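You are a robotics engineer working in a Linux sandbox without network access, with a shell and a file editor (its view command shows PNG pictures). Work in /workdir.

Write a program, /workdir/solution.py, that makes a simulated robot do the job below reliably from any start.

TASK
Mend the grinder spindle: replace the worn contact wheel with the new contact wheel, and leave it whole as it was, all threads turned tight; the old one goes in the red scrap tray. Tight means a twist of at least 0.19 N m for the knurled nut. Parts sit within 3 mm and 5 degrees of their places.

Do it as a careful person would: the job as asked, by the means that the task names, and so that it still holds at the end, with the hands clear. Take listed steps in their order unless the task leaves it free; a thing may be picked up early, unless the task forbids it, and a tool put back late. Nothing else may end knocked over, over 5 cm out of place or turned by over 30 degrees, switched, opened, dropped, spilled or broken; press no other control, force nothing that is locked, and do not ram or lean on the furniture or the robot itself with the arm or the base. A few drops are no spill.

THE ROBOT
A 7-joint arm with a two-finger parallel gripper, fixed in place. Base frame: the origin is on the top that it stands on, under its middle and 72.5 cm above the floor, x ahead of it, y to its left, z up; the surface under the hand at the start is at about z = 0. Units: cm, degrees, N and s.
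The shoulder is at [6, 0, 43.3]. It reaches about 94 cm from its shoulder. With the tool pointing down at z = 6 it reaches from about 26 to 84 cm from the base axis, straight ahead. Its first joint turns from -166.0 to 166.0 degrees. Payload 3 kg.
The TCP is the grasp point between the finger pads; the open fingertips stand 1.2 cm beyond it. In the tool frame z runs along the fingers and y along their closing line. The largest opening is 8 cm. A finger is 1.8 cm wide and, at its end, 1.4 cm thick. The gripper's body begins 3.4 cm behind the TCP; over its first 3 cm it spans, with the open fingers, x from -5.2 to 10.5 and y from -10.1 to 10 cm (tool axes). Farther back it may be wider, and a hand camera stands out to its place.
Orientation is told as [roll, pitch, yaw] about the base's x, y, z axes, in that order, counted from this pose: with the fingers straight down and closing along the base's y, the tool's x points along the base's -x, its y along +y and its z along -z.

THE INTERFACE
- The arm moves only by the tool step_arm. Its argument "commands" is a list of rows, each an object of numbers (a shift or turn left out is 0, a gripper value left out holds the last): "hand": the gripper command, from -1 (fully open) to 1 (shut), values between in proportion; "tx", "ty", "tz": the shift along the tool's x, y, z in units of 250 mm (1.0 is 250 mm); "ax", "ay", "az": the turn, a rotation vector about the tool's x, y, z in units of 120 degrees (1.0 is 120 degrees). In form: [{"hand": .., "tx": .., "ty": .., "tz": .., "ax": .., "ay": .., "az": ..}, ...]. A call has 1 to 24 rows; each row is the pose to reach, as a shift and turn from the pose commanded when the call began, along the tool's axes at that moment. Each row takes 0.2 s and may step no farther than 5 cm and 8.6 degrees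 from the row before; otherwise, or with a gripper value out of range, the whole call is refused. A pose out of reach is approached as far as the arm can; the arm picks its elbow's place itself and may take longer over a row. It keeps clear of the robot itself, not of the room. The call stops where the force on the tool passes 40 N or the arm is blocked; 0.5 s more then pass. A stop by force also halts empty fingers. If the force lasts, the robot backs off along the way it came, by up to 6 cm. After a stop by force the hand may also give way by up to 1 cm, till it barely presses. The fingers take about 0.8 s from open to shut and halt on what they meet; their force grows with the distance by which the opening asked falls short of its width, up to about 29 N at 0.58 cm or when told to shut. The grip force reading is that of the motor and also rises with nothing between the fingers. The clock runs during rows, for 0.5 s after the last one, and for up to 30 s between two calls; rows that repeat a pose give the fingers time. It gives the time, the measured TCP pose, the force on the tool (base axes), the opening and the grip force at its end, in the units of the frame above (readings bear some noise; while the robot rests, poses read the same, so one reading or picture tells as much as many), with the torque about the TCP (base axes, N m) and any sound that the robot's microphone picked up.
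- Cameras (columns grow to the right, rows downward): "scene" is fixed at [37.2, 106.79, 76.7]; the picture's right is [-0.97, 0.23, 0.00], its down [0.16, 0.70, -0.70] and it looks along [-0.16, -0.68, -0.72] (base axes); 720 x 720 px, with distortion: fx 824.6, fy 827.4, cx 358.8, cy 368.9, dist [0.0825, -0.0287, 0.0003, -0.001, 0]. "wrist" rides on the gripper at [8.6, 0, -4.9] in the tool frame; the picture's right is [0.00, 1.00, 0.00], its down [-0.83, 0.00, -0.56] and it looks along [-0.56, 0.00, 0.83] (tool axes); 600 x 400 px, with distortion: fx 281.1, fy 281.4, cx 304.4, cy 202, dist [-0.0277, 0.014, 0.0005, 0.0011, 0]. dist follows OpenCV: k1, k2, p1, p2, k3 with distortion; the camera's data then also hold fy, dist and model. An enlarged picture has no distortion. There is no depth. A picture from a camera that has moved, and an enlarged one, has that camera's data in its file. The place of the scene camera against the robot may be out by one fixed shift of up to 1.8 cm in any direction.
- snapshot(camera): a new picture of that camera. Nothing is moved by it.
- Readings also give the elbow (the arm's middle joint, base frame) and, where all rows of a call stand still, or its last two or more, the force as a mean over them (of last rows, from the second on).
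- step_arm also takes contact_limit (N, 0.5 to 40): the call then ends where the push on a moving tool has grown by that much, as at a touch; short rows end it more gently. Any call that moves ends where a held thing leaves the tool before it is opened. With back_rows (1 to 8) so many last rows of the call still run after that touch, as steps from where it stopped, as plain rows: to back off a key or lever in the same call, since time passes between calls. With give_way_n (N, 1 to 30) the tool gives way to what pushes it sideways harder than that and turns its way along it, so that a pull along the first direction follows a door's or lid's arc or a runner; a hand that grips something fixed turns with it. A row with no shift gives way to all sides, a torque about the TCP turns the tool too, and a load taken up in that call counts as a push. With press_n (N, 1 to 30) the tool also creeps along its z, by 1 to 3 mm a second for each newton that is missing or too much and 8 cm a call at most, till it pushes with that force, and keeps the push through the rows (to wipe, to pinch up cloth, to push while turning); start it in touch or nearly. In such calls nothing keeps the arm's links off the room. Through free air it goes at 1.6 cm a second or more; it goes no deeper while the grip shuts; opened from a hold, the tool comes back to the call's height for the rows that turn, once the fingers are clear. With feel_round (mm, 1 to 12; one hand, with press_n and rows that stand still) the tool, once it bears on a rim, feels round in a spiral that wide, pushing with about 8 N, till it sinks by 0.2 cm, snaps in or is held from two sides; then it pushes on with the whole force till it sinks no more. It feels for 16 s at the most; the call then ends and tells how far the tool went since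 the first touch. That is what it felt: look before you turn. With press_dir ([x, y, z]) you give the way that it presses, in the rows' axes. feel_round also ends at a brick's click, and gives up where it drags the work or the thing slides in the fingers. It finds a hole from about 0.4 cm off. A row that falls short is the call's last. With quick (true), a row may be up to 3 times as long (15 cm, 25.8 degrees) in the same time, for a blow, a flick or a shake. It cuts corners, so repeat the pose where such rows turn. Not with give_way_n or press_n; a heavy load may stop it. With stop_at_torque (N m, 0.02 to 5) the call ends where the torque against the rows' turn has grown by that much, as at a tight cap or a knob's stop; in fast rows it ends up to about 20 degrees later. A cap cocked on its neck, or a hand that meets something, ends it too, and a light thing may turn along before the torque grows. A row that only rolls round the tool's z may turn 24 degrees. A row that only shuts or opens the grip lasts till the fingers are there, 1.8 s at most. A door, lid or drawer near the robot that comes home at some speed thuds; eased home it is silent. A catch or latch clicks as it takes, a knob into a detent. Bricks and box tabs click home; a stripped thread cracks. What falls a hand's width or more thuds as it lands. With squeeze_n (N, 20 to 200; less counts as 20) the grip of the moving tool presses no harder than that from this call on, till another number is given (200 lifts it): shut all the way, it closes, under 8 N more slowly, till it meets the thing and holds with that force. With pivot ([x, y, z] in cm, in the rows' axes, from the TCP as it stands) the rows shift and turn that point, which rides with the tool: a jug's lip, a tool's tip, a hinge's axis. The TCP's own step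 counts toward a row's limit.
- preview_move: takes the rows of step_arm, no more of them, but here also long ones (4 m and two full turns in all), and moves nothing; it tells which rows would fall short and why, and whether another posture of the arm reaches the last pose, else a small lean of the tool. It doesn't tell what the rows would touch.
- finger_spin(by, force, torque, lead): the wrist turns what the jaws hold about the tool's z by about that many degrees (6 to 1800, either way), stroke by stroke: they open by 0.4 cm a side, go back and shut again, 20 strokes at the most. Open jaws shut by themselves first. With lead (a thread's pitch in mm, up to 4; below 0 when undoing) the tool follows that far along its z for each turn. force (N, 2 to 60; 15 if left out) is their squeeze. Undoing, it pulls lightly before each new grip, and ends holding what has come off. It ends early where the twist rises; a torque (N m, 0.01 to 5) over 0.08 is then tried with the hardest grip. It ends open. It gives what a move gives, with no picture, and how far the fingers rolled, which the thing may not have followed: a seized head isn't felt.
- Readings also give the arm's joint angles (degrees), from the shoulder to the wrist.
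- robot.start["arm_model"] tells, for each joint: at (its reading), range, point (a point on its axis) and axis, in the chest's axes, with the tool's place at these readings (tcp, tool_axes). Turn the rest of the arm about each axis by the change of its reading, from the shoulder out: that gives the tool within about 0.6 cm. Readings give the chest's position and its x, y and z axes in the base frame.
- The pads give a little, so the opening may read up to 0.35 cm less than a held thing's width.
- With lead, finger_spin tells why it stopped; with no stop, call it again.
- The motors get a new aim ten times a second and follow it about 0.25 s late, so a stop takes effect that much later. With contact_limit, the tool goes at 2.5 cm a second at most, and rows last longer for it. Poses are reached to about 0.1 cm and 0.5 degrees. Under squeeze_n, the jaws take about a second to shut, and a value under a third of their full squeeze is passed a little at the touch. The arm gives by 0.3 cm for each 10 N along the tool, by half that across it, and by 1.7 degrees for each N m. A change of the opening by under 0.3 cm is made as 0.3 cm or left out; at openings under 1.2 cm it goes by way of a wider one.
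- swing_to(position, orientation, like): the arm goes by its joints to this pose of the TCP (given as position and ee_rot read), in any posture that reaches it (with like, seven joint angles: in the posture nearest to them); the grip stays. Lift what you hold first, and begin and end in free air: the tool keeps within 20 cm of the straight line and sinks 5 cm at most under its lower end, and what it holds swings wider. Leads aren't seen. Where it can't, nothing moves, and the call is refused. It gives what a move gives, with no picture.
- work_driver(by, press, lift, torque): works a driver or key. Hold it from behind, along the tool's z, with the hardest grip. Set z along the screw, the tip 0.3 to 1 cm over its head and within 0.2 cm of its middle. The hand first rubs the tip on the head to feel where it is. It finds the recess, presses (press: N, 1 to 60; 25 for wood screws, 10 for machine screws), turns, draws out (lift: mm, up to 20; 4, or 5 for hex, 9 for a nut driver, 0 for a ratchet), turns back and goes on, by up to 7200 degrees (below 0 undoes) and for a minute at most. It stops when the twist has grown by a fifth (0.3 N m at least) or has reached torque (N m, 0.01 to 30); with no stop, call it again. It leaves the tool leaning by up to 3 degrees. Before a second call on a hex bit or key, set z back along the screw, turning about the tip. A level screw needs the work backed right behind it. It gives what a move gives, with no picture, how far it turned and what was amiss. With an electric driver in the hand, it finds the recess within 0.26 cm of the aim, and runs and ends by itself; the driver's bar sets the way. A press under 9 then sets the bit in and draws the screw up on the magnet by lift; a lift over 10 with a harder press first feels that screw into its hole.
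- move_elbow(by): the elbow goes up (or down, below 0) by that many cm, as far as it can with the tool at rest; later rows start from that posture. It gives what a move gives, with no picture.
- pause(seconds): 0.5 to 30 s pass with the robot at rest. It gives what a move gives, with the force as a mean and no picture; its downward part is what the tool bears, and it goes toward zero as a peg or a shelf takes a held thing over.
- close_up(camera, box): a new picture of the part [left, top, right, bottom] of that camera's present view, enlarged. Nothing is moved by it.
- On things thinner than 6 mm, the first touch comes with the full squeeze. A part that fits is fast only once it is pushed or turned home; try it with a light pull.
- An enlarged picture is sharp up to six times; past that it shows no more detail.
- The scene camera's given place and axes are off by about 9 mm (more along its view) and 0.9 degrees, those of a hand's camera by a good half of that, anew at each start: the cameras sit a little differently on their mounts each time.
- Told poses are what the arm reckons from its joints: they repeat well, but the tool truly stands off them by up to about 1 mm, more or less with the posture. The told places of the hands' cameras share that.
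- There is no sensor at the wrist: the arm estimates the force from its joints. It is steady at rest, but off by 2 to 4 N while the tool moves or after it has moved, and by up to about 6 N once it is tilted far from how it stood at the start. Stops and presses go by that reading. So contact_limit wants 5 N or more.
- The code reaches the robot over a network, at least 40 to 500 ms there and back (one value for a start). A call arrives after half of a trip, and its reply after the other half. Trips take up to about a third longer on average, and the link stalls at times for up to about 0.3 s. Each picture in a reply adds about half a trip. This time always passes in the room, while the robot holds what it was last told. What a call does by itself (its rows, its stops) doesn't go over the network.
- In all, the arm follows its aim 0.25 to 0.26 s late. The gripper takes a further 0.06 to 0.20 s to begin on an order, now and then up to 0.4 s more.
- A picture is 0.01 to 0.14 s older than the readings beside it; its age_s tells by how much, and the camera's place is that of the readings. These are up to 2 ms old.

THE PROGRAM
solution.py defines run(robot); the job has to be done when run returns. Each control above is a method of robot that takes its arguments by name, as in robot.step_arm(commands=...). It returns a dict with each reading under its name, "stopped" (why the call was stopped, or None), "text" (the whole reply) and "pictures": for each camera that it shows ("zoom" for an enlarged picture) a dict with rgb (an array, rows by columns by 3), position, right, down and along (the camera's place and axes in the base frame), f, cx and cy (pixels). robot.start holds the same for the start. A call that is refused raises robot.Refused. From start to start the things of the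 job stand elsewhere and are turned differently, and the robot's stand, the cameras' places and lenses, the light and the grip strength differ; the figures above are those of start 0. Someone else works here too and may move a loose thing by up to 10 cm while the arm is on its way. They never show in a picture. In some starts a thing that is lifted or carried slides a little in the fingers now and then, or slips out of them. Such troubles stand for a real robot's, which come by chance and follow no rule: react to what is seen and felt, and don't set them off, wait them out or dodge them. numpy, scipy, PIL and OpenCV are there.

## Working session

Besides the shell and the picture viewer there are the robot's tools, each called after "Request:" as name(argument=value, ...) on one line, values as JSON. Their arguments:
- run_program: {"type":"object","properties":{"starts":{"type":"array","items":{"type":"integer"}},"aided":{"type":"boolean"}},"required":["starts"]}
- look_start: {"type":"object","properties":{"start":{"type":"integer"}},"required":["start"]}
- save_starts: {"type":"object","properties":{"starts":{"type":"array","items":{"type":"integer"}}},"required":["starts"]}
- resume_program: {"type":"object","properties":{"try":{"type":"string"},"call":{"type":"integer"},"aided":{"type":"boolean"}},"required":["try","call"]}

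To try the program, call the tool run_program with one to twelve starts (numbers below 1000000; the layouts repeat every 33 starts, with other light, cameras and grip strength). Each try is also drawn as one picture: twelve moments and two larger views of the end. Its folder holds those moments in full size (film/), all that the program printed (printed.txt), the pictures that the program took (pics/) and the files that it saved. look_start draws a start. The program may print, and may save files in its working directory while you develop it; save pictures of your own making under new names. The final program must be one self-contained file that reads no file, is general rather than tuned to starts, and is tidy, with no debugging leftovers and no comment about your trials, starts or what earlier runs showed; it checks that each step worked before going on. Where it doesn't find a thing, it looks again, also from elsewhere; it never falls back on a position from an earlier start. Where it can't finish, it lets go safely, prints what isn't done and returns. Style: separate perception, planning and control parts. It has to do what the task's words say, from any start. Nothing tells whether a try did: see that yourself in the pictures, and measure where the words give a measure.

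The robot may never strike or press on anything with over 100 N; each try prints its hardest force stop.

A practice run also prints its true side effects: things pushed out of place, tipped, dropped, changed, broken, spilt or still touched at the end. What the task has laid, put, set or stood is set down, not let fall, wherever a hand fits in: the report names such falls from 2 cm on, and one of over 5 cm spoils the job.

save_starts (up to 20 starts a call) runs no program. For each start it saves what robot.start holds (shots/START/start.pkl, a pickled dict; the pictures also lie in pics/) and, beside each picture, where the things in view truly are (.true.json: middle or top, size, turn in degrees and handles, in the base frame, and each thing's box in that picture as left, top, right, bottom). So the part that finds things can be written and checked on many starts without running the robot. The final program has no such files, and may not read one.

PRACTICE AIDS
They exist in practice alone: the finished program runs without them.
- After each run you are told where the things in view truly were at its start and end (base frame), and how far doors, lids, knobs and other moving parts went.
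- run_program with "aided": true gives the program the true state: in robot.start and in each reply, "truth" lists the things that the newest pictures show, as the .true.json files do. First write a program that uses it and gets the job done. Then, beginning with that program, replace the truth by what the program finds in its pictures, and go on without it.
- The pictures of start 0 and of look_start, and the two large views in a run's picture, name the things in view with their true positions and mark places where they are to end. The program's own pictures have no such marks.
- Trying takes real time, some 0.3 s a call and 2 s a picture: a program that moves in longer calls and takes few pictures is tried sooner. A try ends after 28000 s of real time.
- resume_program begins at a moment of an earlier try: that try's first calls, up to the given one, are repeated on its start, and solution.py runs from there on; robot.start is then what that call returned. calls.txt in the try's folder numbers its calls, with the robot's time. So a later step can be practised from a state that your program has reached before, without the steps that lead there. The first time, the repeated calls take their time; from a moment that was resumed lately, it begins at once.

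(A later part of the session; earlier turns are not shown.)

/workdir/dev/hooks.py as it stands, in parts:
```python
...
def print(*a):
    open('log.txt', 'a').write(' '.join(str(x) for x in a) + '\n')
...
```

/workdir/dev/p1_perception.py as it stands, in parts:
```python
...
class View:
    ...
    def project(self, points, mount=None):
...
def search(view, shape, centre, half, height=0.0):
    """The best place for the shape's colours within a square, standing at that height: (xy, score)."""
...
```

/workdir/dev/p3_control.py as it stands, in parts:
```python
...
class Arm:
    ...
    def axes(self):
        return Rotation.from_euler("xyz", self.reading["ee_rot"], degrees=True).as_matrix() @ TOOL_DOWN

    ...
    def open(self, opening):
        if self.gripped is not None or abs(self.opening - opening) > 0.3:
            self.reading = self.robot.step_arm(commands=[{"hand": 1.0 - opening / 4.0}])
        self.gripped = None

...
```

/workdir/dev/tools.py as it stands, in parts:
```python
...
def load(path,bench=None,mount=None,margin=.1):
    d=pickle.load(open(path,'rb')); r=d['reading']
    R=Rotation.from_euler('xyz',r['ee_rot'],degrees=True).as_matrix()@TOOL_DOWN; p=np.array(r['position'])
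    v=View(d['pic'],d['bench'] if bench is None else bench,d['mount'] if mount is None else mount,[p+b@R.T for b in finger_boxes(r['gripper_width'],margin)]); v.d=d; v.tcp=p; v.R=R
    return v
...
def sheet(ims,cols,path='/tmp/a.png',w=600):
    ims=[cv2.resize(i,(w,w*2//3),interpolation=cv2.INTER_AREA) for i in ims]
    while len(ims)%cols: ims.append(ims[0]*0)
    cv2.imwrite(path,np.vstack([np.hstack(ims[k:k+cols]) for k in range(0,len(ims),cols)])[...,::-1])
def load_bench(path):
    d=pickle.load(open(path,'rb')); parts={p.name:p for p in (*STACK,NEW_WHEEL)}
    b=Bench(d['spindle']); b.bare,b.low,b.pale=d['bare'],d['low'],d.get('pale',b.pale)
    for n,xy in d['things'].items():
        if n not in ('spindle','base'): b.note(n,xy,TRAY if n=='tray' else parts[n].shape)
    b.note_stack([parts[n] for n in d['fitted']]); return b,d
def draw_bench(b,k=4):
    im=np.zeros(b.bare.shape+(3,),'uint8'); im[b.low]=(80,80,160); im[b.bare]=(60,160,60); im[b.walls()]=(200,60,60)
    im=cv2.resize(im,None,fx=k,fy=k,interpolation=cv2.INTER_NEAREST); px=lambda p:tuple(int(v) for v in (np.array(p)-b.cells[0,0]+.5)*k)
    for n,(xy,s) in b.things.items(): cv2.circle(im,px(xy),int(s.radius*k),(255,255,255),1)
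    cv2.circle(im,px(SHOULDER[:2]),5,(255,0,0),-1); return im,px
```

Request:
run_program(starts=[0,4,7,11,14,17], aided=true)

```text
start 0: the program ran to its end; ended at 1360 s after 606 calls; force stops 0; side effects: none; picture: runs/038_start0/film.png
truly, at the start (base frame, cm): new contact wheel middle [2.1, 33.2, 2.0], turned -125.0 degrees; clamp flange middle [20.3, 43.3, 8.0], turned -135.0 degrees; spacer sleeve middle [20.3, 43.3, 9.3], turned -135.0 degrees; knurled nut middle [20.3, 43.3, 10.9], turned -135.0 degrees; thread cap middle [20.3, 43.3, 13.1], turned -135.0 degrees; worn contact wheel middle [20.3, 43.3, 5.4], turned -135.0 degrees; red scrap tray top [43.7, 62.4, 0.4], turned -135.0 degrees; leaflet middle [41.7, 29.8, 13.3], turned -138.0 degrees
truly, at the end (base frame, cm): new contact wheel middle [20.3, 43.3, 5.4], turned -150.0 degrees; clamp flange middle [20.4, 43.3, 8.0], turned -100.0 degrees; spacer sleeve middle [20.3, 43.3, 9.3], turned 11.0 degrees; knurled nut middle [20.3, 43.3, 10.9], turned -136.0 degrees; thread cap middle [20.3, 43.3, 13.1], turned -161.0 degrees; worn contact wheel middle [43.9, 62.3, 2.4], turned -28.0 degrees; red scrap tray top [43.7, 62.4, 0.4], turned -135.0 degrees; leaflet middle [41.7, 29.8, 13.3], turned -138.0 degrees; red scrap tray middle [43.7, 62.4, 1.5], turned -135.0 degrees
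DROP ('spacer sleeve', 'remove') r 8.7 -> r 8.4 z 0.7 tilt 0
DROP ('spacer sleeve', 'install') r 3.2 -> r 3.7 z 7.1 tilt 69
DROP ('thread cap', 'install') r 5.5 -> r 5.5 z 6.9 tilt 0
LEFT 0 []

start 4: the program ran to its end; ended at 3132 s after 811 calls; force stops 0; side effects: none; picture: runs/038_start4/film.png
truly, at the start (base frame, cm): new contact wheel middle [16.3, 22.4, 2.0], turned -104.0 degrees; clamp flange middle [27.4, 36.2, 8.0], turned -135.0 degrees; spacer sleeve middle [27.4, 36.2, 9.3], turned -135.0 degrees; knurled nut middle [27.4, 36.2, 10.9], turned -135.0 degrees; thread cap middle [27.4, 36.2, 13.1], turned -135.0 degrees; worn contact wheel middle [27.4, 36.2, 5.4], turned -135.0 degrees; red scrap tray top [50.7, 55.3, 0.4], turned -135.0 degrees
truly, at the end (base frame, cm): new contact wheel middle [27.4, 36.2, 5.4], turned -70.0 degrees; clamp flange middle [27.4, 36.2, 8.0], turned -137.0 degrees; spacer sleeve middle [27.5, 36.2, 9.3], turned -51.0 degrees; knurled nut middle [27.4, 36.2, 10.8], turned 51.0 degrees; thread cap middle [19.2, 52.0, 1.0], turned 157.0 degrees; worn contact wheel middle [50.7, 55.2, 2.4], turned -24.0 degrees; red scrap tray top [50.7, 55.3, 0.4], turned -135.0 degrees; leaflet middle [53.7, 19.9, 13.3], turned -138.0 degrees; red scrap tray middle [50.7, 55.3, 1.5], turned -135.0 degrees
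DROP ('thread cap', 'remove') r 7.4 -> r 8.8 z 1.2 tilt 90
DROP ('knurled nut', 'remove') r 6.7 -> r 11.5 z 0.8 tilt 180
DROP ('spacer sleeve', 'install') r 9.1 -> r 10.6 z 1.6 tilt 90
LEFT 2 ['Stopped: the knurled nut could not be handled. Not done: install the knurled nut, install the thread cap.']

start 7: the program ran to its end; ended at 658 s after 260 calls; force stops 2, the hardest at 40 N; side effects: none; picture: runs/038_start7/film.png
truly, at the start (base frame, cm): new contact wheel middle [19.1, -18.5, 2.0], turned 75.0 degrees; clamp flange middle [11.2, -35.0, 8.0], turned 90.0 degrees; spacer sleeve middle [11.2, -35.0, 9.3], turned 90.0 degrees; knurled nut middle [11.2, -35.0, 10.9], turned 90.0 degrees; thread cap middle [11.2, -35.0, 13.1], turned 90.0 degrees; worn contact wheel middle [11.2, -35.0, 5.4], turned 90.0 degrees; red scrap tray top [8.2, -65.0, 0.4], turned 90.0 degrees; red scrap tray middle [8.2, -65.0, 1.5], turned 90.0 degrees; leaflet middle [-19.3, -42.8, 13.3], turned 88.0 degrees
truly, at the end (base frame, cm): seat ring middle [11.2, -35.0, 2.9], turned 89.0 degrees; new contact wheel middle [9.8, -20.8, 2.0], turned 71.0 degrees; clamp flange middle [33.2, -45.1, 0.6], turned 111.0 degrees; spacer sleeve middle [23.2, -49.1, 0.7], turned 59.0 degrees; knurled nut middle [29.2, -33.0, 0.8], turned -45.0 degrees; thread cap middle [25.2, -41.0, 1.0], turned 107.0 degrees; worn contact wheel middle [7.8, -65.0, 2.4], turned -178.0 degrees; leaflet middle [-19.3, -42.8, 13.3], turned 88.0 degrees
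DROP ('knurled nut', 'remove') r 1.9 -> r 5.7 z 6.7 tilt 180
LEFT 5 ['Stopped: there is no room on the bench for the new contact wheel. Not done: install the new contact wheel, ins']

start 11: the program ran to its end; ended at 774 s after 347 calls; force stops 0; side effects: none; picture: runs/038_start11/film.png
truly, at the start (base frame, cm): new contact wheel middle [37.9, 2.9, 2.0], turned -13.0 degrees; clamp flange middle [46.8, -16.8, 8.0], turned 135.0 degrees; spacer sleeve middle [46.8, -16.8, 9.3], turned 135.0 degrees; knurled nut middle [46.8, -16.8, 10.9], turned 135.0 degrees; thread cap middle [46.8, -16.8, 13.1], turned 135.0 degrees; worn contact wheel middle [46.8, -16.8, 5.4], turned 135.0 degrees; red scrap tray top [65.9, -40.2, 0.4], turned 135.0 degrees
truly, at the end (base frame, cm): new contact wheel middle [37.9, 2.9, 2.0], turned -13.0 degrees; clamp flange middle [46.8, -16.9, 8.0], turned 135.0 degrees; spacer sleeve middle [46.8, -16.8, 9.3], turned 135.0 degrees; knurled nut middle [48.6, -13.8, 7.7], turned -119.0 degrees; thread cap middle [60.8, -10.8, 1.0], turned -177.0 degrees; worn contact wheel middle [46.8, -16.8, 5.4], turned 135.0 degrees; red scrap tray top [65.9, -40.2, 0.4], turned 135.0 degrees; leaflet middle [21.0, -33.1, 13.3], turned 140.0 degrees; red scrap tray middle [65.9, -40.2, 1.5], turned 135.0 degrees
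DROP ('thread cap', 'remove') r 8.7 -> r 10.4 z 1.0 tilt 0
DROP ('knurled nut', 'remove') r 3.2 -> r 3.5 z 7.7 tilt 74
LEFT 9 ['Stopped: the knurled nut is nowhere to be seen. Not done: remove the knurled nut, remove the spacer sleeve, re']

start 14: the program ran to its end; ended at 1070 s after 677 calls; force stops 0; side effects: pressed on window side with the arm or base; picture: runs/038_start14/film.png
truly, at the start (base frame, cm): new contact wheel middle [22.0, 13.3, 2.0], turned -163.0 degrees; clamp flange middle [41.6, 22.1, 8.0], turned -135.0 degrees; spacer sleeve middle [41.6, 22.1, 9.3], turned -135.0 degrees; knurled nut middle [41.6, 22.1, 10.9], turned -135.0 degrees; thread cap middle [41.6, 22.1, 13.1], turned -135.0 degrees; worn contact wheel middle [41.6, 22.1, 5.4], turned -135.0 degrees; red scrap tray top [64.9, 41.2, 0.4], turned -135.0 degrees
truly, at the end (base frame, cm): new contact wheel middle [41.6, 22.0, 5.4], turned -130.0 degrees; clamp flange middle [29.4, -28.0, 0.6], turned -152.0 degrees; spacer sleeve middle [37.5, 46.0, 0.7], turned 158.0 degrees; knurled nut middle [31.4, 38.1, 0.8], turned -121.0 degrees; thread cap middle [41.6, 38.1, 1.0], turned -120.0 degrees; worn contact wheel middle [64.8, 41.0, 2.4], turned -49.0 degrees; red scrap tray top [64.9, 41.2, 0.4], turned -135.0 degrees
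DROP ('knurled nut', 'remove') r 1.5 -> r 5.6 z 6.7 tilt 180
DROP ('spacer sleeve', 'remove') r 2.4 -> r 9.6 z 0.7 tilt 0
DROP ('clamp flange', 'install') r 4.0 -> r 4.3 z 7.2 tilt 19
LEFT 4 ['Stopped: the clamp flange could not be handled. Not done: install the clamp flange, install the spacer sleeve,']

start 17: the program ran to its end; ended at 3269 s after 633 calls; force stops 0; side effects: none; picture: runs/038_start17/film.png
truly, at the start (base frame, cm): new contact wheel middle [28.0, 6.1, 2.0], turned 169.0 degrees; clamp flange middle [36.2, -13.3, 8.0], turned 135.0 degrees; spacer sleeve middle [36.2, -13.3, 9.3], turned 135.0 degrees; knurled nut middle [36.2, -13.3, 10.9], turned 135.0 degrees; thread cap middle [36.2, -13.3, 13.1], turned 135.0 degrees; worn contact wheel middle [36.2, -13.3, 5.4], turned 135.0 degrees; red scrap tray top [55.3, -36.6, 0.4], turned 135.0 degrees
truly, at the end (base frame, cm): new contact wheel middle [36.2, -13.3, 5.4], turned 129.0 degrees; clamp flange middle [36.2, -13.3, 8.0], turned 125.0 degrees; spacer sleeve middle [36.2, -13.3, 9.3], turned 165.0 degrees; knurled nut middle [36.1, -13.2, 10.8], turned -131.0 degrees; thread cap middle [48.2, -3.2, 1.0], turned 154.0 degrees; worn contact wheel middle [55.2, -36.8, 2.4], turned -148.0 degrees; red scrap tray top [55.3, -36.6, 0.4], turned 135.0 degrees; red scrap tray middle [55.3, -36.6, 1.5], turned 135.0 degrees; leaflet middle [19.5, -47.6, 13.3], turned 128.0 degrees
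DROP ('knurled nut', 'remove') r 1.9 -> r 22.0 z 0.8 tilt 180
DROP ('spacer sleeve', 'install') r 8.3 -> r 8.8 z 0.7 tilt 0
DROP ('knurled nut', 'install') r 0.1 -> r 0.1 z 10.8 tilt 180
LEFT 2 ['Stopped: the knurled nut could not be handled. Not done: install the knurled nut, install the thread cap.']
```

```bash
cd /workdir; for s in 4 17; do echo "=== $s"; sed -n '/--- install_nut/,$p' runs/038_start$s/log.txt | cut -c1-210 | head -40; done; echo; echo == 7;  sed -n '/--- install_new/,$p' runs/038_start7/log.txt | cut -c1-210 | head -50
```

```text
=== 4
--- install_nut at call 498
1031.0 measure(knurled nut,[11.37 46.23]) -> [11.37 46.23] @[11.43 46.25  6.63] w8.0 q0.98 v75 TRUE [11.4, 46.2] z0.0 tilt 180
1041.5 grasp_loose(knurled nut,[11.37 46.23  0.  ]) -> None @[11.45 46.26  1.43] w4.16 q0.98 v75
   [SLIP 1046.1 [16.97, 42.75, 8.12] r=12.3 ]
1046.1 put_on(knurled nut) !! it slipped out of the fingers
knurled nut: it slipped out of the fingers
1073.8 look_round(knurled nut,[15.97 42.75  0.  ]) -> (.,.,.) @[15.96 42.76 17.84] w8.0 q0.98 v79
   loose [15.97 42.75  0.8 ] 3 [15.94 43.06 -0.02  0.01  0.  ] q 0.84 tilt 0
1073.8 locate(knurled nut) -> [15.94 43.06 -0.02  0.01  0.  ] @[15.96 42.76 17.84] w8.0 q0.84 v79 TRUE [16.0, 43.0] z0.0 tilt 180
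1073.8 recover(knurled nut) -> None @[15.96 42.76 17.84] w8.0 q0.84 v79
1090.9 measure(knurled nut,[15.94 43.06]) -> [15.96 43.02] @[15.96 43.03  6.52] w8.0 q0.95 v81 TRUE [16.0, 43.0] z0.0 tilt 180
1102.2 grasp_loose(knurled nut,[15.96 43.02  0.  ]) -> None @[15.94 43.03  1.39] w4.14 q0.95 v81
   [SLIP 1106.2 [18.52, 41.39, 7.66] r=10.3 ]
1106.2 put_on(knurled nut) !! it slipped out of the fingers
knurled nut: it slipped out of the fingers
1138.3 look_round(knurled nut,[18.02 42.39  0.  ]) -> (.,.,.) @[18.05 42.38 17.81] w8.0 q0.95 v85
   loose [18.02 42.39  0.8 ] 3 [17.83 42.43 -0.05  0.    0.01] q 0.85 tilt 0
1138.3 locate(knurled nut) -> [17.83 42.43 -0.05  0.    0.01] @[18.05 42.38 17.81] w8.0 q0.85 v85 TRUE [17.9, 42.4] z0.0 tilt 180
   odd 0 [ 17.84  42.42   1.57 119.41  15.  ] turn 45 width 4.2 reach 2.7 lean 15.0
1151.1 grasp_loose(knurled nut,[17.84 42.42 -1.08]) -> None @[17.84 42.38  1.6 ] w4.14 q0.85 v85
1159.4 is_bare([29.4  52.24],knurled nut) -> True @[29.35 52.22  5.38] w4.14 q0.85 v86
1159.4 held_pose(knurled nut) -> ([ 0.   0.  -1.3],90.00) @[29.35 52.22  5.38] w4.14 q0.85 v86 TRUE [29.4, 52.2] z3.8 tilt 180
   [touch [29.37, 52.25, 1.59] F[-2.9, 0.0, -0.3] ]
1170.3 set_down(knurled nut,0.00) -> [29.37 52.25] @[29.4  52.12 17.84] w5.43 q0.85 v86
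1170.3 park(knurled nut) -> [29.37 52.25] @[29.4  52.12 17.84] w5.43 q0.85 v86
1196.8 look_round(knurled nut,[29.37 52.25  0.  ]) -> (.,.,.) @[29.4  52.22 17.83] w8.0 q0.85 v90
   loose [29.37 52.25  0.8 ] 3 [29.36 52.29  1.56 -3.14 -0.  ] q 0.86 tilt 180
1196.8 locate(knurled nut) -> [29.36 52.29  1.56 -3.14 -0.  ] @[29.4  52.22 17.83] w8.0 q0.86 v90 TRUE [29.4, 52.3] z0.0 tilt 180
1196.8 recover(knurled nut) -> None @[29.4  52.22 17.83] w8.0 q0.86 v90
1214.5 measure(knurled nut,[29.36 52.29]) -> [29.35 52.3 ] @[29.33 52.27  6.46] w8.0 q0.96 v92 TRUE [29.4, 52.3] z0.0 tilt 180
1222.8 grasp_loose(knurled nut,[29.35 52.3   0.  ]) -> None @[29.31 52.31  1.39] w4.05 q0.96 v92
1232.1 held_pose(knurled nut) -> ([-0.02  0.04 -2.21],-0.45) @[27.39 36.22 15.34] w4.03 q0.97 v93 TRUE [27.4, 36.2] z13.1 tilt 180
1237.8 put_on(knurled nut) -> None @[27.34 36.22 13.13] w4.03 q0.97 v93
knurled nut: it does not get tight
1573.4 height_on_spindle(knurled nut) -> 10.02 @[27.47 36.24 17.83] w6.14 q0.96 v94 TRUE [27.5, 36.2] z10.0 tilt 180
1573.4 recover(knurled nut) -> None @[27.47 36.24 17.83] w6.14 q0.96 v94
1585.5 height_on_spindle(knurled nut) -> 10.02 @[27.43 36.21 17.77] w6.14 q0.97 v96 TRUE [27.5, 36.2] z10.0 tilt 180
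   [finger_spin 1601.0 [27.52, 36.22, 11.78] F[-3.7, 1.5, -3.8] w4.05 roll -240.0 it has come off its thread and is still held ]
1619.3 held_pose(knurled nut) -> ([-0.05 -0.03 -1.28],0.04) @[27.35 36.25 15.32] w4.05 q0.97 v97 TRUE [27.3, 36.2] z14.0 tilt 180
1624.8 put_on(knurled nut) -> None @[27.48 36.29 12.23] w4.05 q0.97 v97
=== 17
--- install_nut at call 329
 630.7 measure(knurled nut,[57.34 -6.95]) -> [57.33 -6.96] @[57.31 -7.02  6.53] w7.97 q0.98 v52 TRUE [57.3, -7.0] z0.0 tilt 180
 637.6 grasp_loose(knurled nut,[57.33 -6.96  0.  ]) -> None @[57.28 -7.01  1.42] w4.16 q0.98 v52
 646.7 held_pose(knurled nut) -> ([ 0.09 -0.02 -1.49],-0.04) @[ 36.19 -13.25  15.29] w4.16 q0.90 v53 TRUE [36.3, -13.3] z13.8 tilt 180
 652.8 put_on(knurled nut) -> None @[ 36.15 -13.18  12.4 ] w4.16 q0.90 v53
knurled nut: it does not get tight
 985.1 height_on_spindle(knurled nut) -> 9.94 @[ 36.21 -13.2   17.78] w6.14 q0.94 v54 TRUE [36.2, -13.2] z10.0 tilt 180
 985.1 recover(knurled nut) -> None @[ 36.21 -13.2   17.78] w6.14 q0.94 v54
 995.7 height_on_spindle(knurled nut) -> 9.95 @[ 36.22 -13.26  17.82] w6.14 q0.92 v56 TRUE [36.2, -13.2] z10.0 tilt 180
   [finger_spin 1023.5 [36.17, -13.14, 11.88] F[0.5, -1.3, -0.5] w4.06 roll -310.0 it has come off its thread and is still held ]
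DROP ('knurled nut', 'install') r 0.1 -> r 0.1 z 10.8 tilt 180
1033.3 put_on(knurled nut) !! it slipped out of the fingers
knurled nut: it slipped out of the fingers
1040.8 height_on_spindle(knurled nut) -> 9.95 @[ 36.22 -13.24  17.81] w6.37 q0.89 v57 TRUE [36.2, -13.3] z10.0 tilt 180
1040.8 recover(knurled nut) -> None @[ 36.22 -13.24  17.81] w6.37 q0.89 v57
1052.1 height_on_spindle(knurled nut) -> 9.95 @[ 36.19 -13.28  17.78] w6.37 q0.92 v59 TRUE [36.2, -13.3] z10.0 tilt 180
   [finger_spin 1065.2 [36.17, -13.26, 11.64] F[-0.5, -0.8, -0.8] w4.16 roll -130.0 it has come off its thread and is still held ]
1077.9 held_pose(knurled nut) -> ([ 0.07 -0.02 -1.2 ],0.26) @[ 36.19 -13.19  15.32] w4.13 q0.90 v60 TRUE [36.2, -13.2] z14.1 tilt 180
1082.4 put_on(knurled nut) -> None @[ 36.13 -13.27  12.07] w4.13 q0.90 v60
knurled nut: it does not get tight
1413.0 height_on_spindle(knurled nut) -> 9.93 @[ 36.29 -13.24  17.85] w6.14 q0.92 v61 TRUE [36.1, -13.3] z10.0 tilt 180
1413.0 recover(knurled nut) -> None @[ 36.29 -13.24  17.85] w6.14 q0.92 v61
1425.8 height_on_spindle(knurled nut) -> 9.94 @[ 36.19 -13.23  17.83] w6.14 q0.93 v63 TRUE [36.1, -13.3] z10.0 tilt 180
   [finger_spin 1439.0 [36.15, -13.2, 11.7] F[0.9, -1.2, -0.5] w4.06 roll -130.0 it has come off its thread and is still held ]
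1451.4 held_pose(knurled nut) -> ([-0.01  0.04 -1.17],-0.14) @[ 36.23 -13.19  15.32] w4.06 q0.87 v64 TRUE [36.2, -13.2] z14.2 tilt 180
1456.0 put_on(knurled nut) -> None @[ 36.25 -13.26  12.11] w4.06 q0.87 v64
knurled nut: it does not get tight
1785.1 height_on_spindle(knurled nut) -> 9.94 @[ 36.23 -13.21  17.82] w6.14 q0.92 v65 TRUE [36.2, -13.2] z10.0 tilt 180
1785.1 recover(knurled nut) -> None @[ 36.23 -13.21  17.82] w6.14 q0.92 v65
1796.2 height_on_spindle(knurled nut) -> 9.94 @[ 36.24 -13.19  17.8 ] w6.14 q0.93 v67 TRUE [36.2, -13.2] z10.0 tilt 180
   [finger_spin 1808.9 [36.15, -13.17, 11.69] F[1.0, -1.3, -1.6] w4.06 roll -130.0 it has come off its thread and is still held ]
1821.6 held_pose(knurled nut) -> ([-0.01  0.02 -1.2 ],-0.11) @[ 36.19 -13.23  15.29] w4.06 q0.89 v68 TRUE [36.2, -13.2] z14.1 tilt 180
1828.5 put_on(knurled nut) -> None @[ 36.2  -13.29  12.11] w4.06 q0.89 v68
knurled nut: it does not get tight
2153.9 height_on_spindle(knurled nut) -> 9.95 @[ 36.23 -13.25  17.82] w6.14 q0.88 v69 TRUE [36.2, -13.2] z10.0 tilt 180
2153.9 recover(knurled nut) -> None @[ 36.23 -13.25  17.82] w6.14 q0.88 v69
2166.7 height_on_spindle(knurled nut) -> 9.94 @[ 36.28 -13.3   17.85] w6.14 q0.90 v71 TRUE [36.2, -13.2] z10.0 tilt 180
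   [finger_spin 2180.0 [36.23, -13.26, 11.65] F[0.2, 0.0, -0.6] w4.06 roll -130.0 it has come off its thread and is still held ]
2192.6 held_pose(knurled nut) -> ([-0.06  0.06 -1.27],0.06) @[ 36.19 -13.24  15.34] w4.06 q0.90 v72 TRUE [36.1, -13.2] z14.1 tilt 180
2199.6 put_on(knurled nut) -> None @[ 36.21 -13.25  12.23] w4.06 q0.90 v72

== 7
--- install_new at call 212
 583.7 measure(new contact wheel,[ 19.19 -18.56]) -> [ 19.04 -18.51] @[ 19.16 -18.59  12.8 ] w8.0 q1.00 v36 TRUE [19.1, -18.5] z0.0 tilt 0
   [step_arm 591.0 [19.01, -18.57, 4.0] F[-1.3, -1.6, 0.7] w6.41 roll None stopped in row 7: the force on the tool passed its limit at 40 N (the  ]
 591.0 grasp_loose(new contact wheel,[ 19.04 -18.51   0.  ]) !! the arm did not get there (stopped in row 7: the force on the tool passed its limit at 40 N (the readings are from after the stop); the commanded 
new contact wheel: the arm did not get there (stopped in row 7: the force on the tool passed its limit at 40 N (the readings are from after the stop); the commanded pose is now the measured one)
 626.0 look_round(new contact wheel,[ 10.04 -22.01   0.  ]) -> (.,.,.) @[ 11.27 -28.52  17.79] w8.0 q1.00 v40
   loose [ 10.04 -22.01   2.  ] 3 [ 10.01 -22.05  -0.01   0.    -0.  ] q 0.98 tilt 0
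 626.0 locate(new contact wheel) -> [ 10.01 -22.05  -0.01   0.    -0.  ] @[ 11.27 -28.52  17.79] w8.0 q0.98 v40 TRUE [10.0, -22.0] z0.0 tilt 0
   odd 0 [ 10.01 -22.05   3.29 -54.7   15.  ] turn 25 width 4.2 reach 7.3 lean 15.0
 650.6 grasp_loose(new contact wheel,[ 10.01 -22.05  -4.  ]) -> None @[  9.86 -20.84   3.9 ] w4.18 q0.98 v40
 650.6 park(new contact wheel) !! there is no room on the bench for the new contact wheel
 650.6 recover(new contact wheel) !! there is no room on the bench for the new contact wheel
Stopped: there is no room on the bench for the new contact wheel. Not done: install the new contact wheel, install the clamp flange, install the spacer sleeve, install the knurled nut, install the thread cap.
   [touch [9.81, -20.8, 3.33] F[-0.2, -1.8, -3.1] ]
```

```bash
cd /workdir; echo == 11;  sed -n '/DROP.*nut/,$p' runs/038_start11/log.txt | cut -c1-210 | head -40; echo == 14;  sed -n '/DROP.*flange/,$p' runs/038_start14/log.txt | cut -c1-210 | head -70
```

```text
== 11
DROP ('knurled nut', 'remove') r 3.2 -> r 3.5 z 7.7 tilt 74
 376.5 park(knurled nut) !! it slipped out of the fingers
knurled nut: it slipped out of the fingers
 386.6 height_on_spindle(knurled nut) -> None @[ 46.84 -16.81  17.76] w6.44 q0.37 v21 TRUE [48.6, -13.8] z5.5 tilt 74
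 411.5 look_round(knurled nut,[ 48.03 -13.69   5.9 ]) -> (.,.,.) @[ 48.01 -13.72  17.72] w8.0 q0.37 v25
   loose [ 48.03 -13.69   6.7 ] 3 [ 47.12 -13.8    6.59   0.43   0.96] q 0.34 tilt 60
 411.5 look_round(knurled nut,[ 15.53 -21.69   0.  ]) -> () @[ 48.01 -13.72  17.72] w8.0 q0.34 v25
 441.7 look_round(knurled nut,[ 43.53 -16.69   5.9 ]) -> (.,.,.) @[ 43.51 -16.76  17.85] w8.0 q0.34 v28
   loose [ 43.53 -16.69   6.7 ] 3 [ 42.91 -15.54   7.29   0.7    1.99] q 0.27 tilt 121
 475.4 look_round(knurled nut,[ 49.53 -16.19   5.9 ]) -> (.,.,.) @[ 49.48 -16.17  17.83] w8.0 q0.27 v32
   loose [ 49.53 -16.19   6.7 ] 3 [ 50.21 -14.92   9.41   0.62  -2.1 ] q 0.37 tilt 125
 500.7 look_round(knurled nut,[ 44.53 -14.19   5.9 ]) -> (.,.,.) @[ 44.57 -14.21  17.79] w8.0 q0.37 v35
   loose [ 44.53 -14.19   6.7 ] 3 [ 44.81 -14.5    7.8   -0.82  -0.83] q 0.29 tilt 67
 527.8 look_round(knurled nut,[ 49.03 -18.69   5.9 ]) -> (.,.,.) @[ 49.02 -18.74  17.81] w8.0 q0.29 v38
   loose [ 49.03 -18.69   6.7 ] 3 [ 50.44 -18.83   8.8   -0.91  -1.98] q 0.29 tilt 125
 562.0 look_round(knurled nut,[38.03  0.31  2.5 ]) -> (.,.,.) @[38.32  0.35 17.86] w8.0 q0.29 v42
   loose [38.03  0.31  3.3 ] 3 [36.6  -1.68  2.74 -1.39  0.37] q 0.27 tilt 82
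 588.6 look_round(knurled nut,[ 44.03 -19.19   5.9 ]) -> (.,.,.) @[ 43.95 -19.15  17.8 ] w8.0 q0.28 v45
   loose [ 44.03 -19.19   6.7 ] 3 [ 42.95 -19.62   6.13  -0.79   1.09] q 0.28 tilt 77
 611.7 look_round(knurled nut,[ 50.53 -11.19   0.  ]) -> (.,.,.) @[ 50.49 -11.19  17.82] w8.0 q0.28 v48
   loose [ 50.53 -11.19   0.8 ] 3 [ 47.35 -11.14   2.74  -1.26   1.43] q 0.53 tilt 109
 637.6 look_round(knurled nut,[ 46.53 -19.69   5.9 ]) -> (.,.,.) @[ 46.53 -19.7   17.82] w8.0 q0.72 v52
   loose [ 46.53 -19.69   6.7 ] 3 [ 45.2  -19.52   8.78   0.68  -0.79] q 0.30 tilt 59
 660.0 look_round(knurled nut,[ 51.53 -18.19   5.9 ]) -> (.,.,.) @[ 51.51 -18.21  17.78] w8.0 q0.30 v55
   loose [ 51.53 -18.19   6.7 ] 3 [ 52.85 -17.67   3.97  -0.22  -1.49] q 0.51 tilt 86
 686.4 look_round(knurled nut,[ 41.03 -20.69   0.  ]) -> (.,.,.) @[ 41.04 -20.62  17.76] w8.0 q0.51 v58
   loose [ 41.03 -20.69   0.8 ] 3 [ 40.69 -16.25   2.45   1.25   1.57] q 0.49 tilt 115
 714.8 look_round(knurled nut,[76.53  0.81  0.  ]) -> (.,.,.) @[76.51  0.79 17.77] w8.0 q0.70 v62
   loose [76.53  0.81  0.8 ] 3 [76.23  0.69  2.37  0.93 -0.93] q 0.17 tilt 75
 742.3 look_round(knurled nut,[39.03  4.81  2.5 ]) -> (.,.,.) @[39.05  4.85 17.8 ] w8.0 q0.25 v65
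   loose [39.03  4.81  3.3 ] 3 [40.08  5.18  3.72 -0.79  1.03] q 0.22 tilt 74
 766.0 look_round(knurled nut,[ 46.03 -11.69   5.9 ]) -> (.,.,.) @[ 46.05 -11.7   17.75] w8.0 q0.22 v68
   loose [ 46.03 -11.69   6.7 ] 3 [ 46.12 -11.39   4.02   1.14   0.13] q 0.39 tilt 66
 766.0 locate(knurled nut) !! the knurled nut is nowhere to be seen
 766.0 recover(knurled nut) !! the knurled nut is nowhere to be seen
Stopped: the knurled nut is nowhere to be seen. Not done: remove the knurled nut, remove the spacer sleeve, remove the clamp flange, scrap the worn contact wheel, install the new contact wheel, install the clam
== 14
DROP ('clamp flange', 'install') r 4.0 -> r 4.3 z 7.2 tilt 19
 644.8 put_on(clamp flange) !! it slipped out of the fingers
clamp flange: it slipped out of the fingers
 649.1 height_on_spindle(clamp flange) -> None @[41.51 21.99 17.83] w7.45 q0.34 v58 TRUE [37.7, 24.0] z5.6 tilt 19
 670.3 look_round(clamp flange,[37.52 23.92  5.9 ]) -> (.,.,.) @[37.49 23.93 17.81] w7.99 q0.34 v62
   loose [37.52 23.92  6.5 ] 3 [37.8  23.96  6.6  -0.16 -0.29] q 0.96 tilt 19
 670.3 locate(clamp flange) -> [37.8  23.96  6.6  -0.16 -0.29] @[37.49 23.93 17.81] w7.99 q0.96 v62 TRUE [37.7, 24.0] z5.6 tilt 19
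   odd 0 [ 37.63  24.05   7.58 -27.75 -30.  ] turn -65 width 5.2 reach 2.9 lean -15.0
 684.8 grasp_loose(clamp flange,[37.63 24.05  4.67]) -> None @[37.59 24.01  7.6 ] w5.08 q0.96 v62
 701.4 is_bare([ 27.52 -29.97],clamp flange) -> True @[ 27.54 -30.     5.57] w5.08 q0.96 v63
 701.4 held_pose(clamp flange) -> ([ 0.   0.  -1.3],90.00) @[ 27.54 -30.     5.57] w5.08 q0.96 v63 TRUE [27.4, -30.1] z4.3 tilt 4
 711.1 set_down(clamp flange,0.00) -> [ 27.57 -29.97] @[ 27.84 -30.36  17.75] w6.41 q0.96 v63
 711.1 park(clamp flange) -> [ 27.57 -29.97] @[ 27.84 -30.36  17.75] w6.41 q0.96 v63
 737.1 look_round(clamp flange,[ 27.57 -29.97   0.  ]) -> (.,.,.) @[ 27.52 -29.93  17.76] w7.99 q0.96 v67
   loose [ 27.57 -29.97   0.6 ] 3 [ 27.56 -29.88  -0.02   0.    -0.  ] q 0.95 tilt 0
 737.1 locate(clamp flange) -> [ 27.56 -29.88  -0.02   0.    -0.  ] @[ 27.52 -29.93  17.76] w7.99 q0.95 v67 TRUE [27.4, -30.0] z0.0 tilt 0
   odd 0 [ 27.56 -29.88   1.37 -54.19   0.  ] turn 0 width 5.2 reach 3.0 lean 0.0
 751.2 grasp_loose(clamp flange,[ 27.56 -29.88  -1.58]) -> None @[ 27.5  -29.87   1.32] w5.04 q0.95 v67
 756.3 is_bare([ 29.52 -29.97],clamp flange) -> True @[ 29.54 -30.01   5.67] w5.04 q0.95 v68
 756.3 held_pose(clamp flange) -> ([ 0.   0.  -1.3],90.00) @[ 29.54 -30.01   5.67] w5.04 q0.95 v68 TRUE [29.5, -30.1] z4.4 tilt 0
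 765.7 set_down(clamp flange,0.00) -> [ 29.51 -29.96] @[ 29.55 -29.98  17.77] w6.44 q0.95 v68
 765.7 park(clamp flange) -> [ 29.51 -29.96] @[ 29.55 -29.98  17.77] w6.44 q0.95 v68
 795.2 look_round(clamp flange,[ 29.51 -29.96   0.  ]) -> (.,.,.) @[ 29.5  -29.92  17.82] w7.99 q0.95 v72
   loose [ 29.51 -29.96   0.6 ] 3 [ 29.6  -29.99  -0.05   0.    -0.  ] q 0.93 tilt 0
 795.2 locate(clamp flange) -> [ 29.6  -29.99  -0.05   0.    -0.  ] @[ 29.5  -29.92  17.82] w7.99 q0.93 v72 TRUE [29.4, -30.1] z0.0 tilt 0
   odd 0 [ 29.6  -30.     1.37 -51.8    0.  ] turn 0 width 5.2 reach 3.0 lean 0.0
 811.3 grasp_loose(clamp flange,[ 29.6  -30.    -1.59]) -> None @[ 29.58 -30.08   1.31] w5.04 q0.93 v72
 816.6 is_bare([ 29.52 -27.97],clamp flange) -> True @[ 29.49 -27.93   5.66] w5.04 q0.93 v73
 816.6 held_pose(clamp flange) -> ([ 0.   0.  -1.3],90.00) @[ 29.49 -27.93   5.66] w5.04 q0.93 v73 TRUE [29.3, -28.0] z4.3 tilt 0
 826.0 set_down(clamp flange,0.00) -> [ 29.5  -27.94] @[ 29.47 -27.91  17.84] w6.44 q0.93 v73
 826.0 park(clamp flange) -> [ 29.5  -27.94] @[ 29.47 -27.91  17.84] w6.44 q0.93 v73
 851.9 look_round(clamp flange,[ 29.5  -27.94   0.  ]) -> (.,.,.) @[ 29.47 -27.99  17.8 ] w7.99 q0.93 v77
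   loose [ 29.5  -27.94   0.6 ] 3 [ 29.48 -27.84   1.17  -3.14   0.04] q 0.93 tilt 180
 851.9 locate(clamp flange) -> [ 29.48 -27.84   1.17  -3.14   0.04] @[ 29.47 -27.99  17.8 ] w7.99 q0.93 v77 TRUE [29.4, -28.0] z0.0 tilt 0
 851.9 recover(clamp flange) -> None @[ 29.47 -27.99  17.8 ] w7.99 q0.93 v77
   [step_arm 860.8 [35.72, -35.69, 34.12] F[-1.3, -0.2, -0.8] w7.99 roll None stopped in row 12: the arm was blocked (hand on something outside); th ]
   [step_arm 863.5 [34.29, -33.78, 34.21] F[-1.5, 0.0, 0.5] w7.99 roll None stopped in row 5: the arm was blocked (hand on something outside); the ]
clamp flange: the arm did not get there (stopped in row 5: the arm was blocked (hand on something outside); the commanded pose is now the measured one)
 884.8 look_round(clamp flange,[ 29.48 -27.84   0.  ]) -> (.,.,.) @[ 29.46 -27.81  17.77] w7.99 q0.93 v82
   loose [ 29.48 -27.84   0.6 ] 3 [ 29.24 -27.96   1.03  -3.14   0.01] q 0.90 tilt 180
 884.8 locate(clamp flange) -> [ 29.24 -27.96   1.03  -3.14   0.01] @[ 29.46 -27.81  17.77] w7.99 q0.90 v82 TRUE [29.4, -28.0] z0.0 tilt 0
 884.8 recover(clamp flange) -> None @[ 29.46 -27.81  17.77] w7.99 q0.90 v82
   [step_arm 890.6 [36.75, -36.46, 33.89] F[-0.2, 1.7, 1.7] w7.99 roll None stopped in row 12: the arm was blocked (hand on something outside); th ]
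   [step_arm 894.1 [35.62, -35.45, 33.94] F[0.1, 1.6, -1.0] w7.99 roll None stopped in row 3: the arm was blocked (hand on something outside); the ]
clamp flange: the arm did not get there (stopped in row 3: the arm was blocked (hand on something outside); the commanded pose is now the measured one)
 921.5 look_round(clamp flange,[ 29.24 -27.96   0.  ]) -> (.,.,.) @[ 29.24 -27.95  17.83] w7.99 q0.90 v87
   loose [ 29.24 -27.96   0.6 ] 3 [ 29.41 -27.88   1.13  -3.14   0.05] q 0.94 tilt 180
 921.5 locate(clamp flange) -> [ 29.41 -27.88   1.13  -3.14   0.05] @[ 29.24 -27.95  17.83] w7.99 q0.94 v87 TRUE [29.4, -28.0] z0.0 tilt 0
 921.5 recover(clamp flange) -> None @[ 29.24 -27.95  17.83] w7.99 q0.94 v87
   [step_arm 928.8 [36.29, -36.82, 34.0] F[-1.4, -1.8, 0.2] w7.99 roll None stopped in row 12: the arm was blocked (hand on something outside); th ]
   [step_arm 930.9 [36.13, -36.74, 34.03] F[-1.0, -2.0, -0.4] w7.99 roll None stopped in row 2: the arm was blocked (hand on something outside); the ]
clamp flange: the arm did not get there (stopped in row 2: the arm was blocked (hand on something outside); the commanded pose is now the measured one)
 953.8 look_round(clamp flange,[ 29.41 -27.88   0.  ]) -> (.,.,.) @[ 29.45 -27.87  17.8 ] w7.99 q0.94 v92
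   loose [ 29.41 -27.88   0.6 ] 3 [ 29.39 -27.87  -0.02   0.     0.  ] q 0.94 tilt 0
 953.8 locate(clamp flange) -> [ 29.39 -27.87  -0.02   0.     0.  ] @[ 29.45 -27.87  17.8 ] w7.99 q0.94 v92 TRUE [29.4, -28.0] z0.0 tilt 0
 953.8 recover(clamp flange) -> None @[ 29.45 -27.87  17.8 ] w7.99 q0.94 v92
   [step_arm 962.2 [35.53, -35.9, 34.02] F[-2.6, -0.5, -0.6] w7.99 roll None stopped in row 12: the arm was blocked (hand on something outside); th ]
   [step_arm 964.9 [34.37, -34.27, 34.14] F[-1.4, -1.7, 0.2] w7.99 roll None stopped in row 5: the arm was blocked (hand on something outside); the ]
clamp flange: the arm did not get there (stopped in row 5: the arm was blocked (hand on something outside); the commanded pose is now the measured one)
 989.8 look_round(clamp flange,[ 29.39 -27.87   0.  ]) -> (.,.,.) @[ 29.38 -27.89  17.78] w7.99 q0.94 v97
   loose [ 29.39 -27.87   0.6 ] 3 [ 29.23 -27.98  -0.17  -0.     0.  ] q 0.95 tilt 0
 989.8 locate(clamp flange) -> [ 29.23 -27.98  -0.17  -0.     0.  ] @[ 29.38 -27.89  17.78] w7.99 q0.95 v97 TRUE [29.4, -28.0] z0.0 tilt 0
 989.8 recover(clamp flange) -> None @[ 29.38 -27.89  17.78] w7.99 q0.95 v97
   [step_arm 996.9 [35.82, -35.8, 33.81] F[-1.5, -1.0, -0.6] w7.99 roll None stopped in row 12: the arm was blocked (hand on something outside); th ]
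   [step_arm 1000.0 [34.44, -34.04, 33.85] F[-1.9, -1.1, -0.7] w7.99 roll None stopped in row 5: the arm was blocked (hand on something outside); the ]
clamp flange: the arm did not get there (stopped in row 5: the arm was blocked (hand on something outside); the commanded pose is now the measured one)
1025.4 look_round(clamp flange,[ 29.23 -27.98   0.  ]) -> (.,.,.) @[ 29.2  -27.93  17.75] w7.99 q0.95 v102
   loose [ 29.23 -27.98   0.6 ] 3 [ 29.42 -27.88  -0.09  -0.    -0.  ] q 0.95 tilt 0
1025.4 locate(clamp flange) -> [ 29.42 -27.88  -0.09  -0.    -0.  ] @[ 29.2  -27.93  17.75] w7.99 q0.95 v102 TRUE [29.4, -28.0] z0.0 tilt 0
1025.4 recover(clamp flange) -> None @[ 29.2  -27.93  17.75] w7.99 q0.95 v102
```

```bash
cd /workdir; cat > /tmp/l.py <<'EOF'
exec(open('/workdir/dev/tools.py').read())
import os
ims=[]
def crop(path,name,R):
    v=load(path); t=[x for x in v.d['truth'] if x['name']==name][0]; c=np.array(t['centre'])
    u=v.project(c); s=int(R*1.25*v.picture['f']/((c-v.origin)@v.axes[:,2])); im=np.pad(v.picture['rgb'],((400,400),(400,400),(0,0)))
    x,y=int(u[0])+400,int(u[1])+400; im=im[y-s:y+s,x-s*3//2:x+s*3//2].astype(float); im=(np.clip(im/np.percentile(im,97),0,1)**.6*255).astype('uint8')
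    im=cv2.resize(im,(600,400),interpolation=cv2.INTER_CUBIC); cv2.putText(im,f"{name} {t['tilt']}",(5,25),0,.9,(255,0,0),2); return im
import re
want={}
for log in sorted(glob.glob('runs/038*/log.txt')):
    for l in open(log):
        m=re.search(r'(measure|held_pose)\((knurled nut|spacer sleeve|clamp flange).* v(\d+) TRUE.*tilt (\d+)',l)
        if m and m[4] in('0','180') and '90.00' not in l: want.setdefault((m[2],m[1],m[4]),os.path.dirname(log)+f'/v{int(m[3]):03d}.pkl')
for k in sorted(want): print(k,want[k]); ims.append(crop(want[k],k[0],dict(k=2.1,s=1.6,c=2.6)[k[0][0]]))
for f,n,name,R in (('036_start25',31,'clamp flange',2.6),('036_start19',16,'spacer sleeve',1.6),('036_start9',17,'knurled nut',2.1),('037_start13',45,'knurled nut',2.1)):
    ims.append(crop(f'runs/{f}/v{n:03d}.pkl',name,R))
sheet(ims,4,w=480)
ims=[]
for f in ('038_start14/state_install_flange','038_start7/state_install_new'):
    b,d=load_bench(f'runs/{f}.st'); ims.append(draw_bench(b,5)[0])
cv2.imwrite('/tmp/b.png',np.hstack(ims)[...,::-1])
EOF
python3 /tmp/l.py
```

```text
('clamp flange', 'held_pose', '0') runs/038_start0/v050.pkl
('clamp flange', 'measure', '0') runs/038_start0/v043.pkl
('knurled nut', 'held_pose', '0') runs/038_start0/v015.pkl
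('knurled nut', 'held_pose', '180') runs/038_start17/v053.pkl
('knurled nut', 'measure', '0') runs/038_start0/v069.pkl
('knurled nut', 'measure', '180') runs/038_start17/v052.pkl
('spacer sleeve', 'held_pose', '0') runs/038_start0/v066.pkl
('spacer sleeve', 'held_pose', '180') runs/038_start4/v072.pkl
('spacer sleeve', 'measure', '0') runs/038_start0/v053.pkl
('spacer sleeve', 'measure', '180') runs/038_start4/v071.pkl
```

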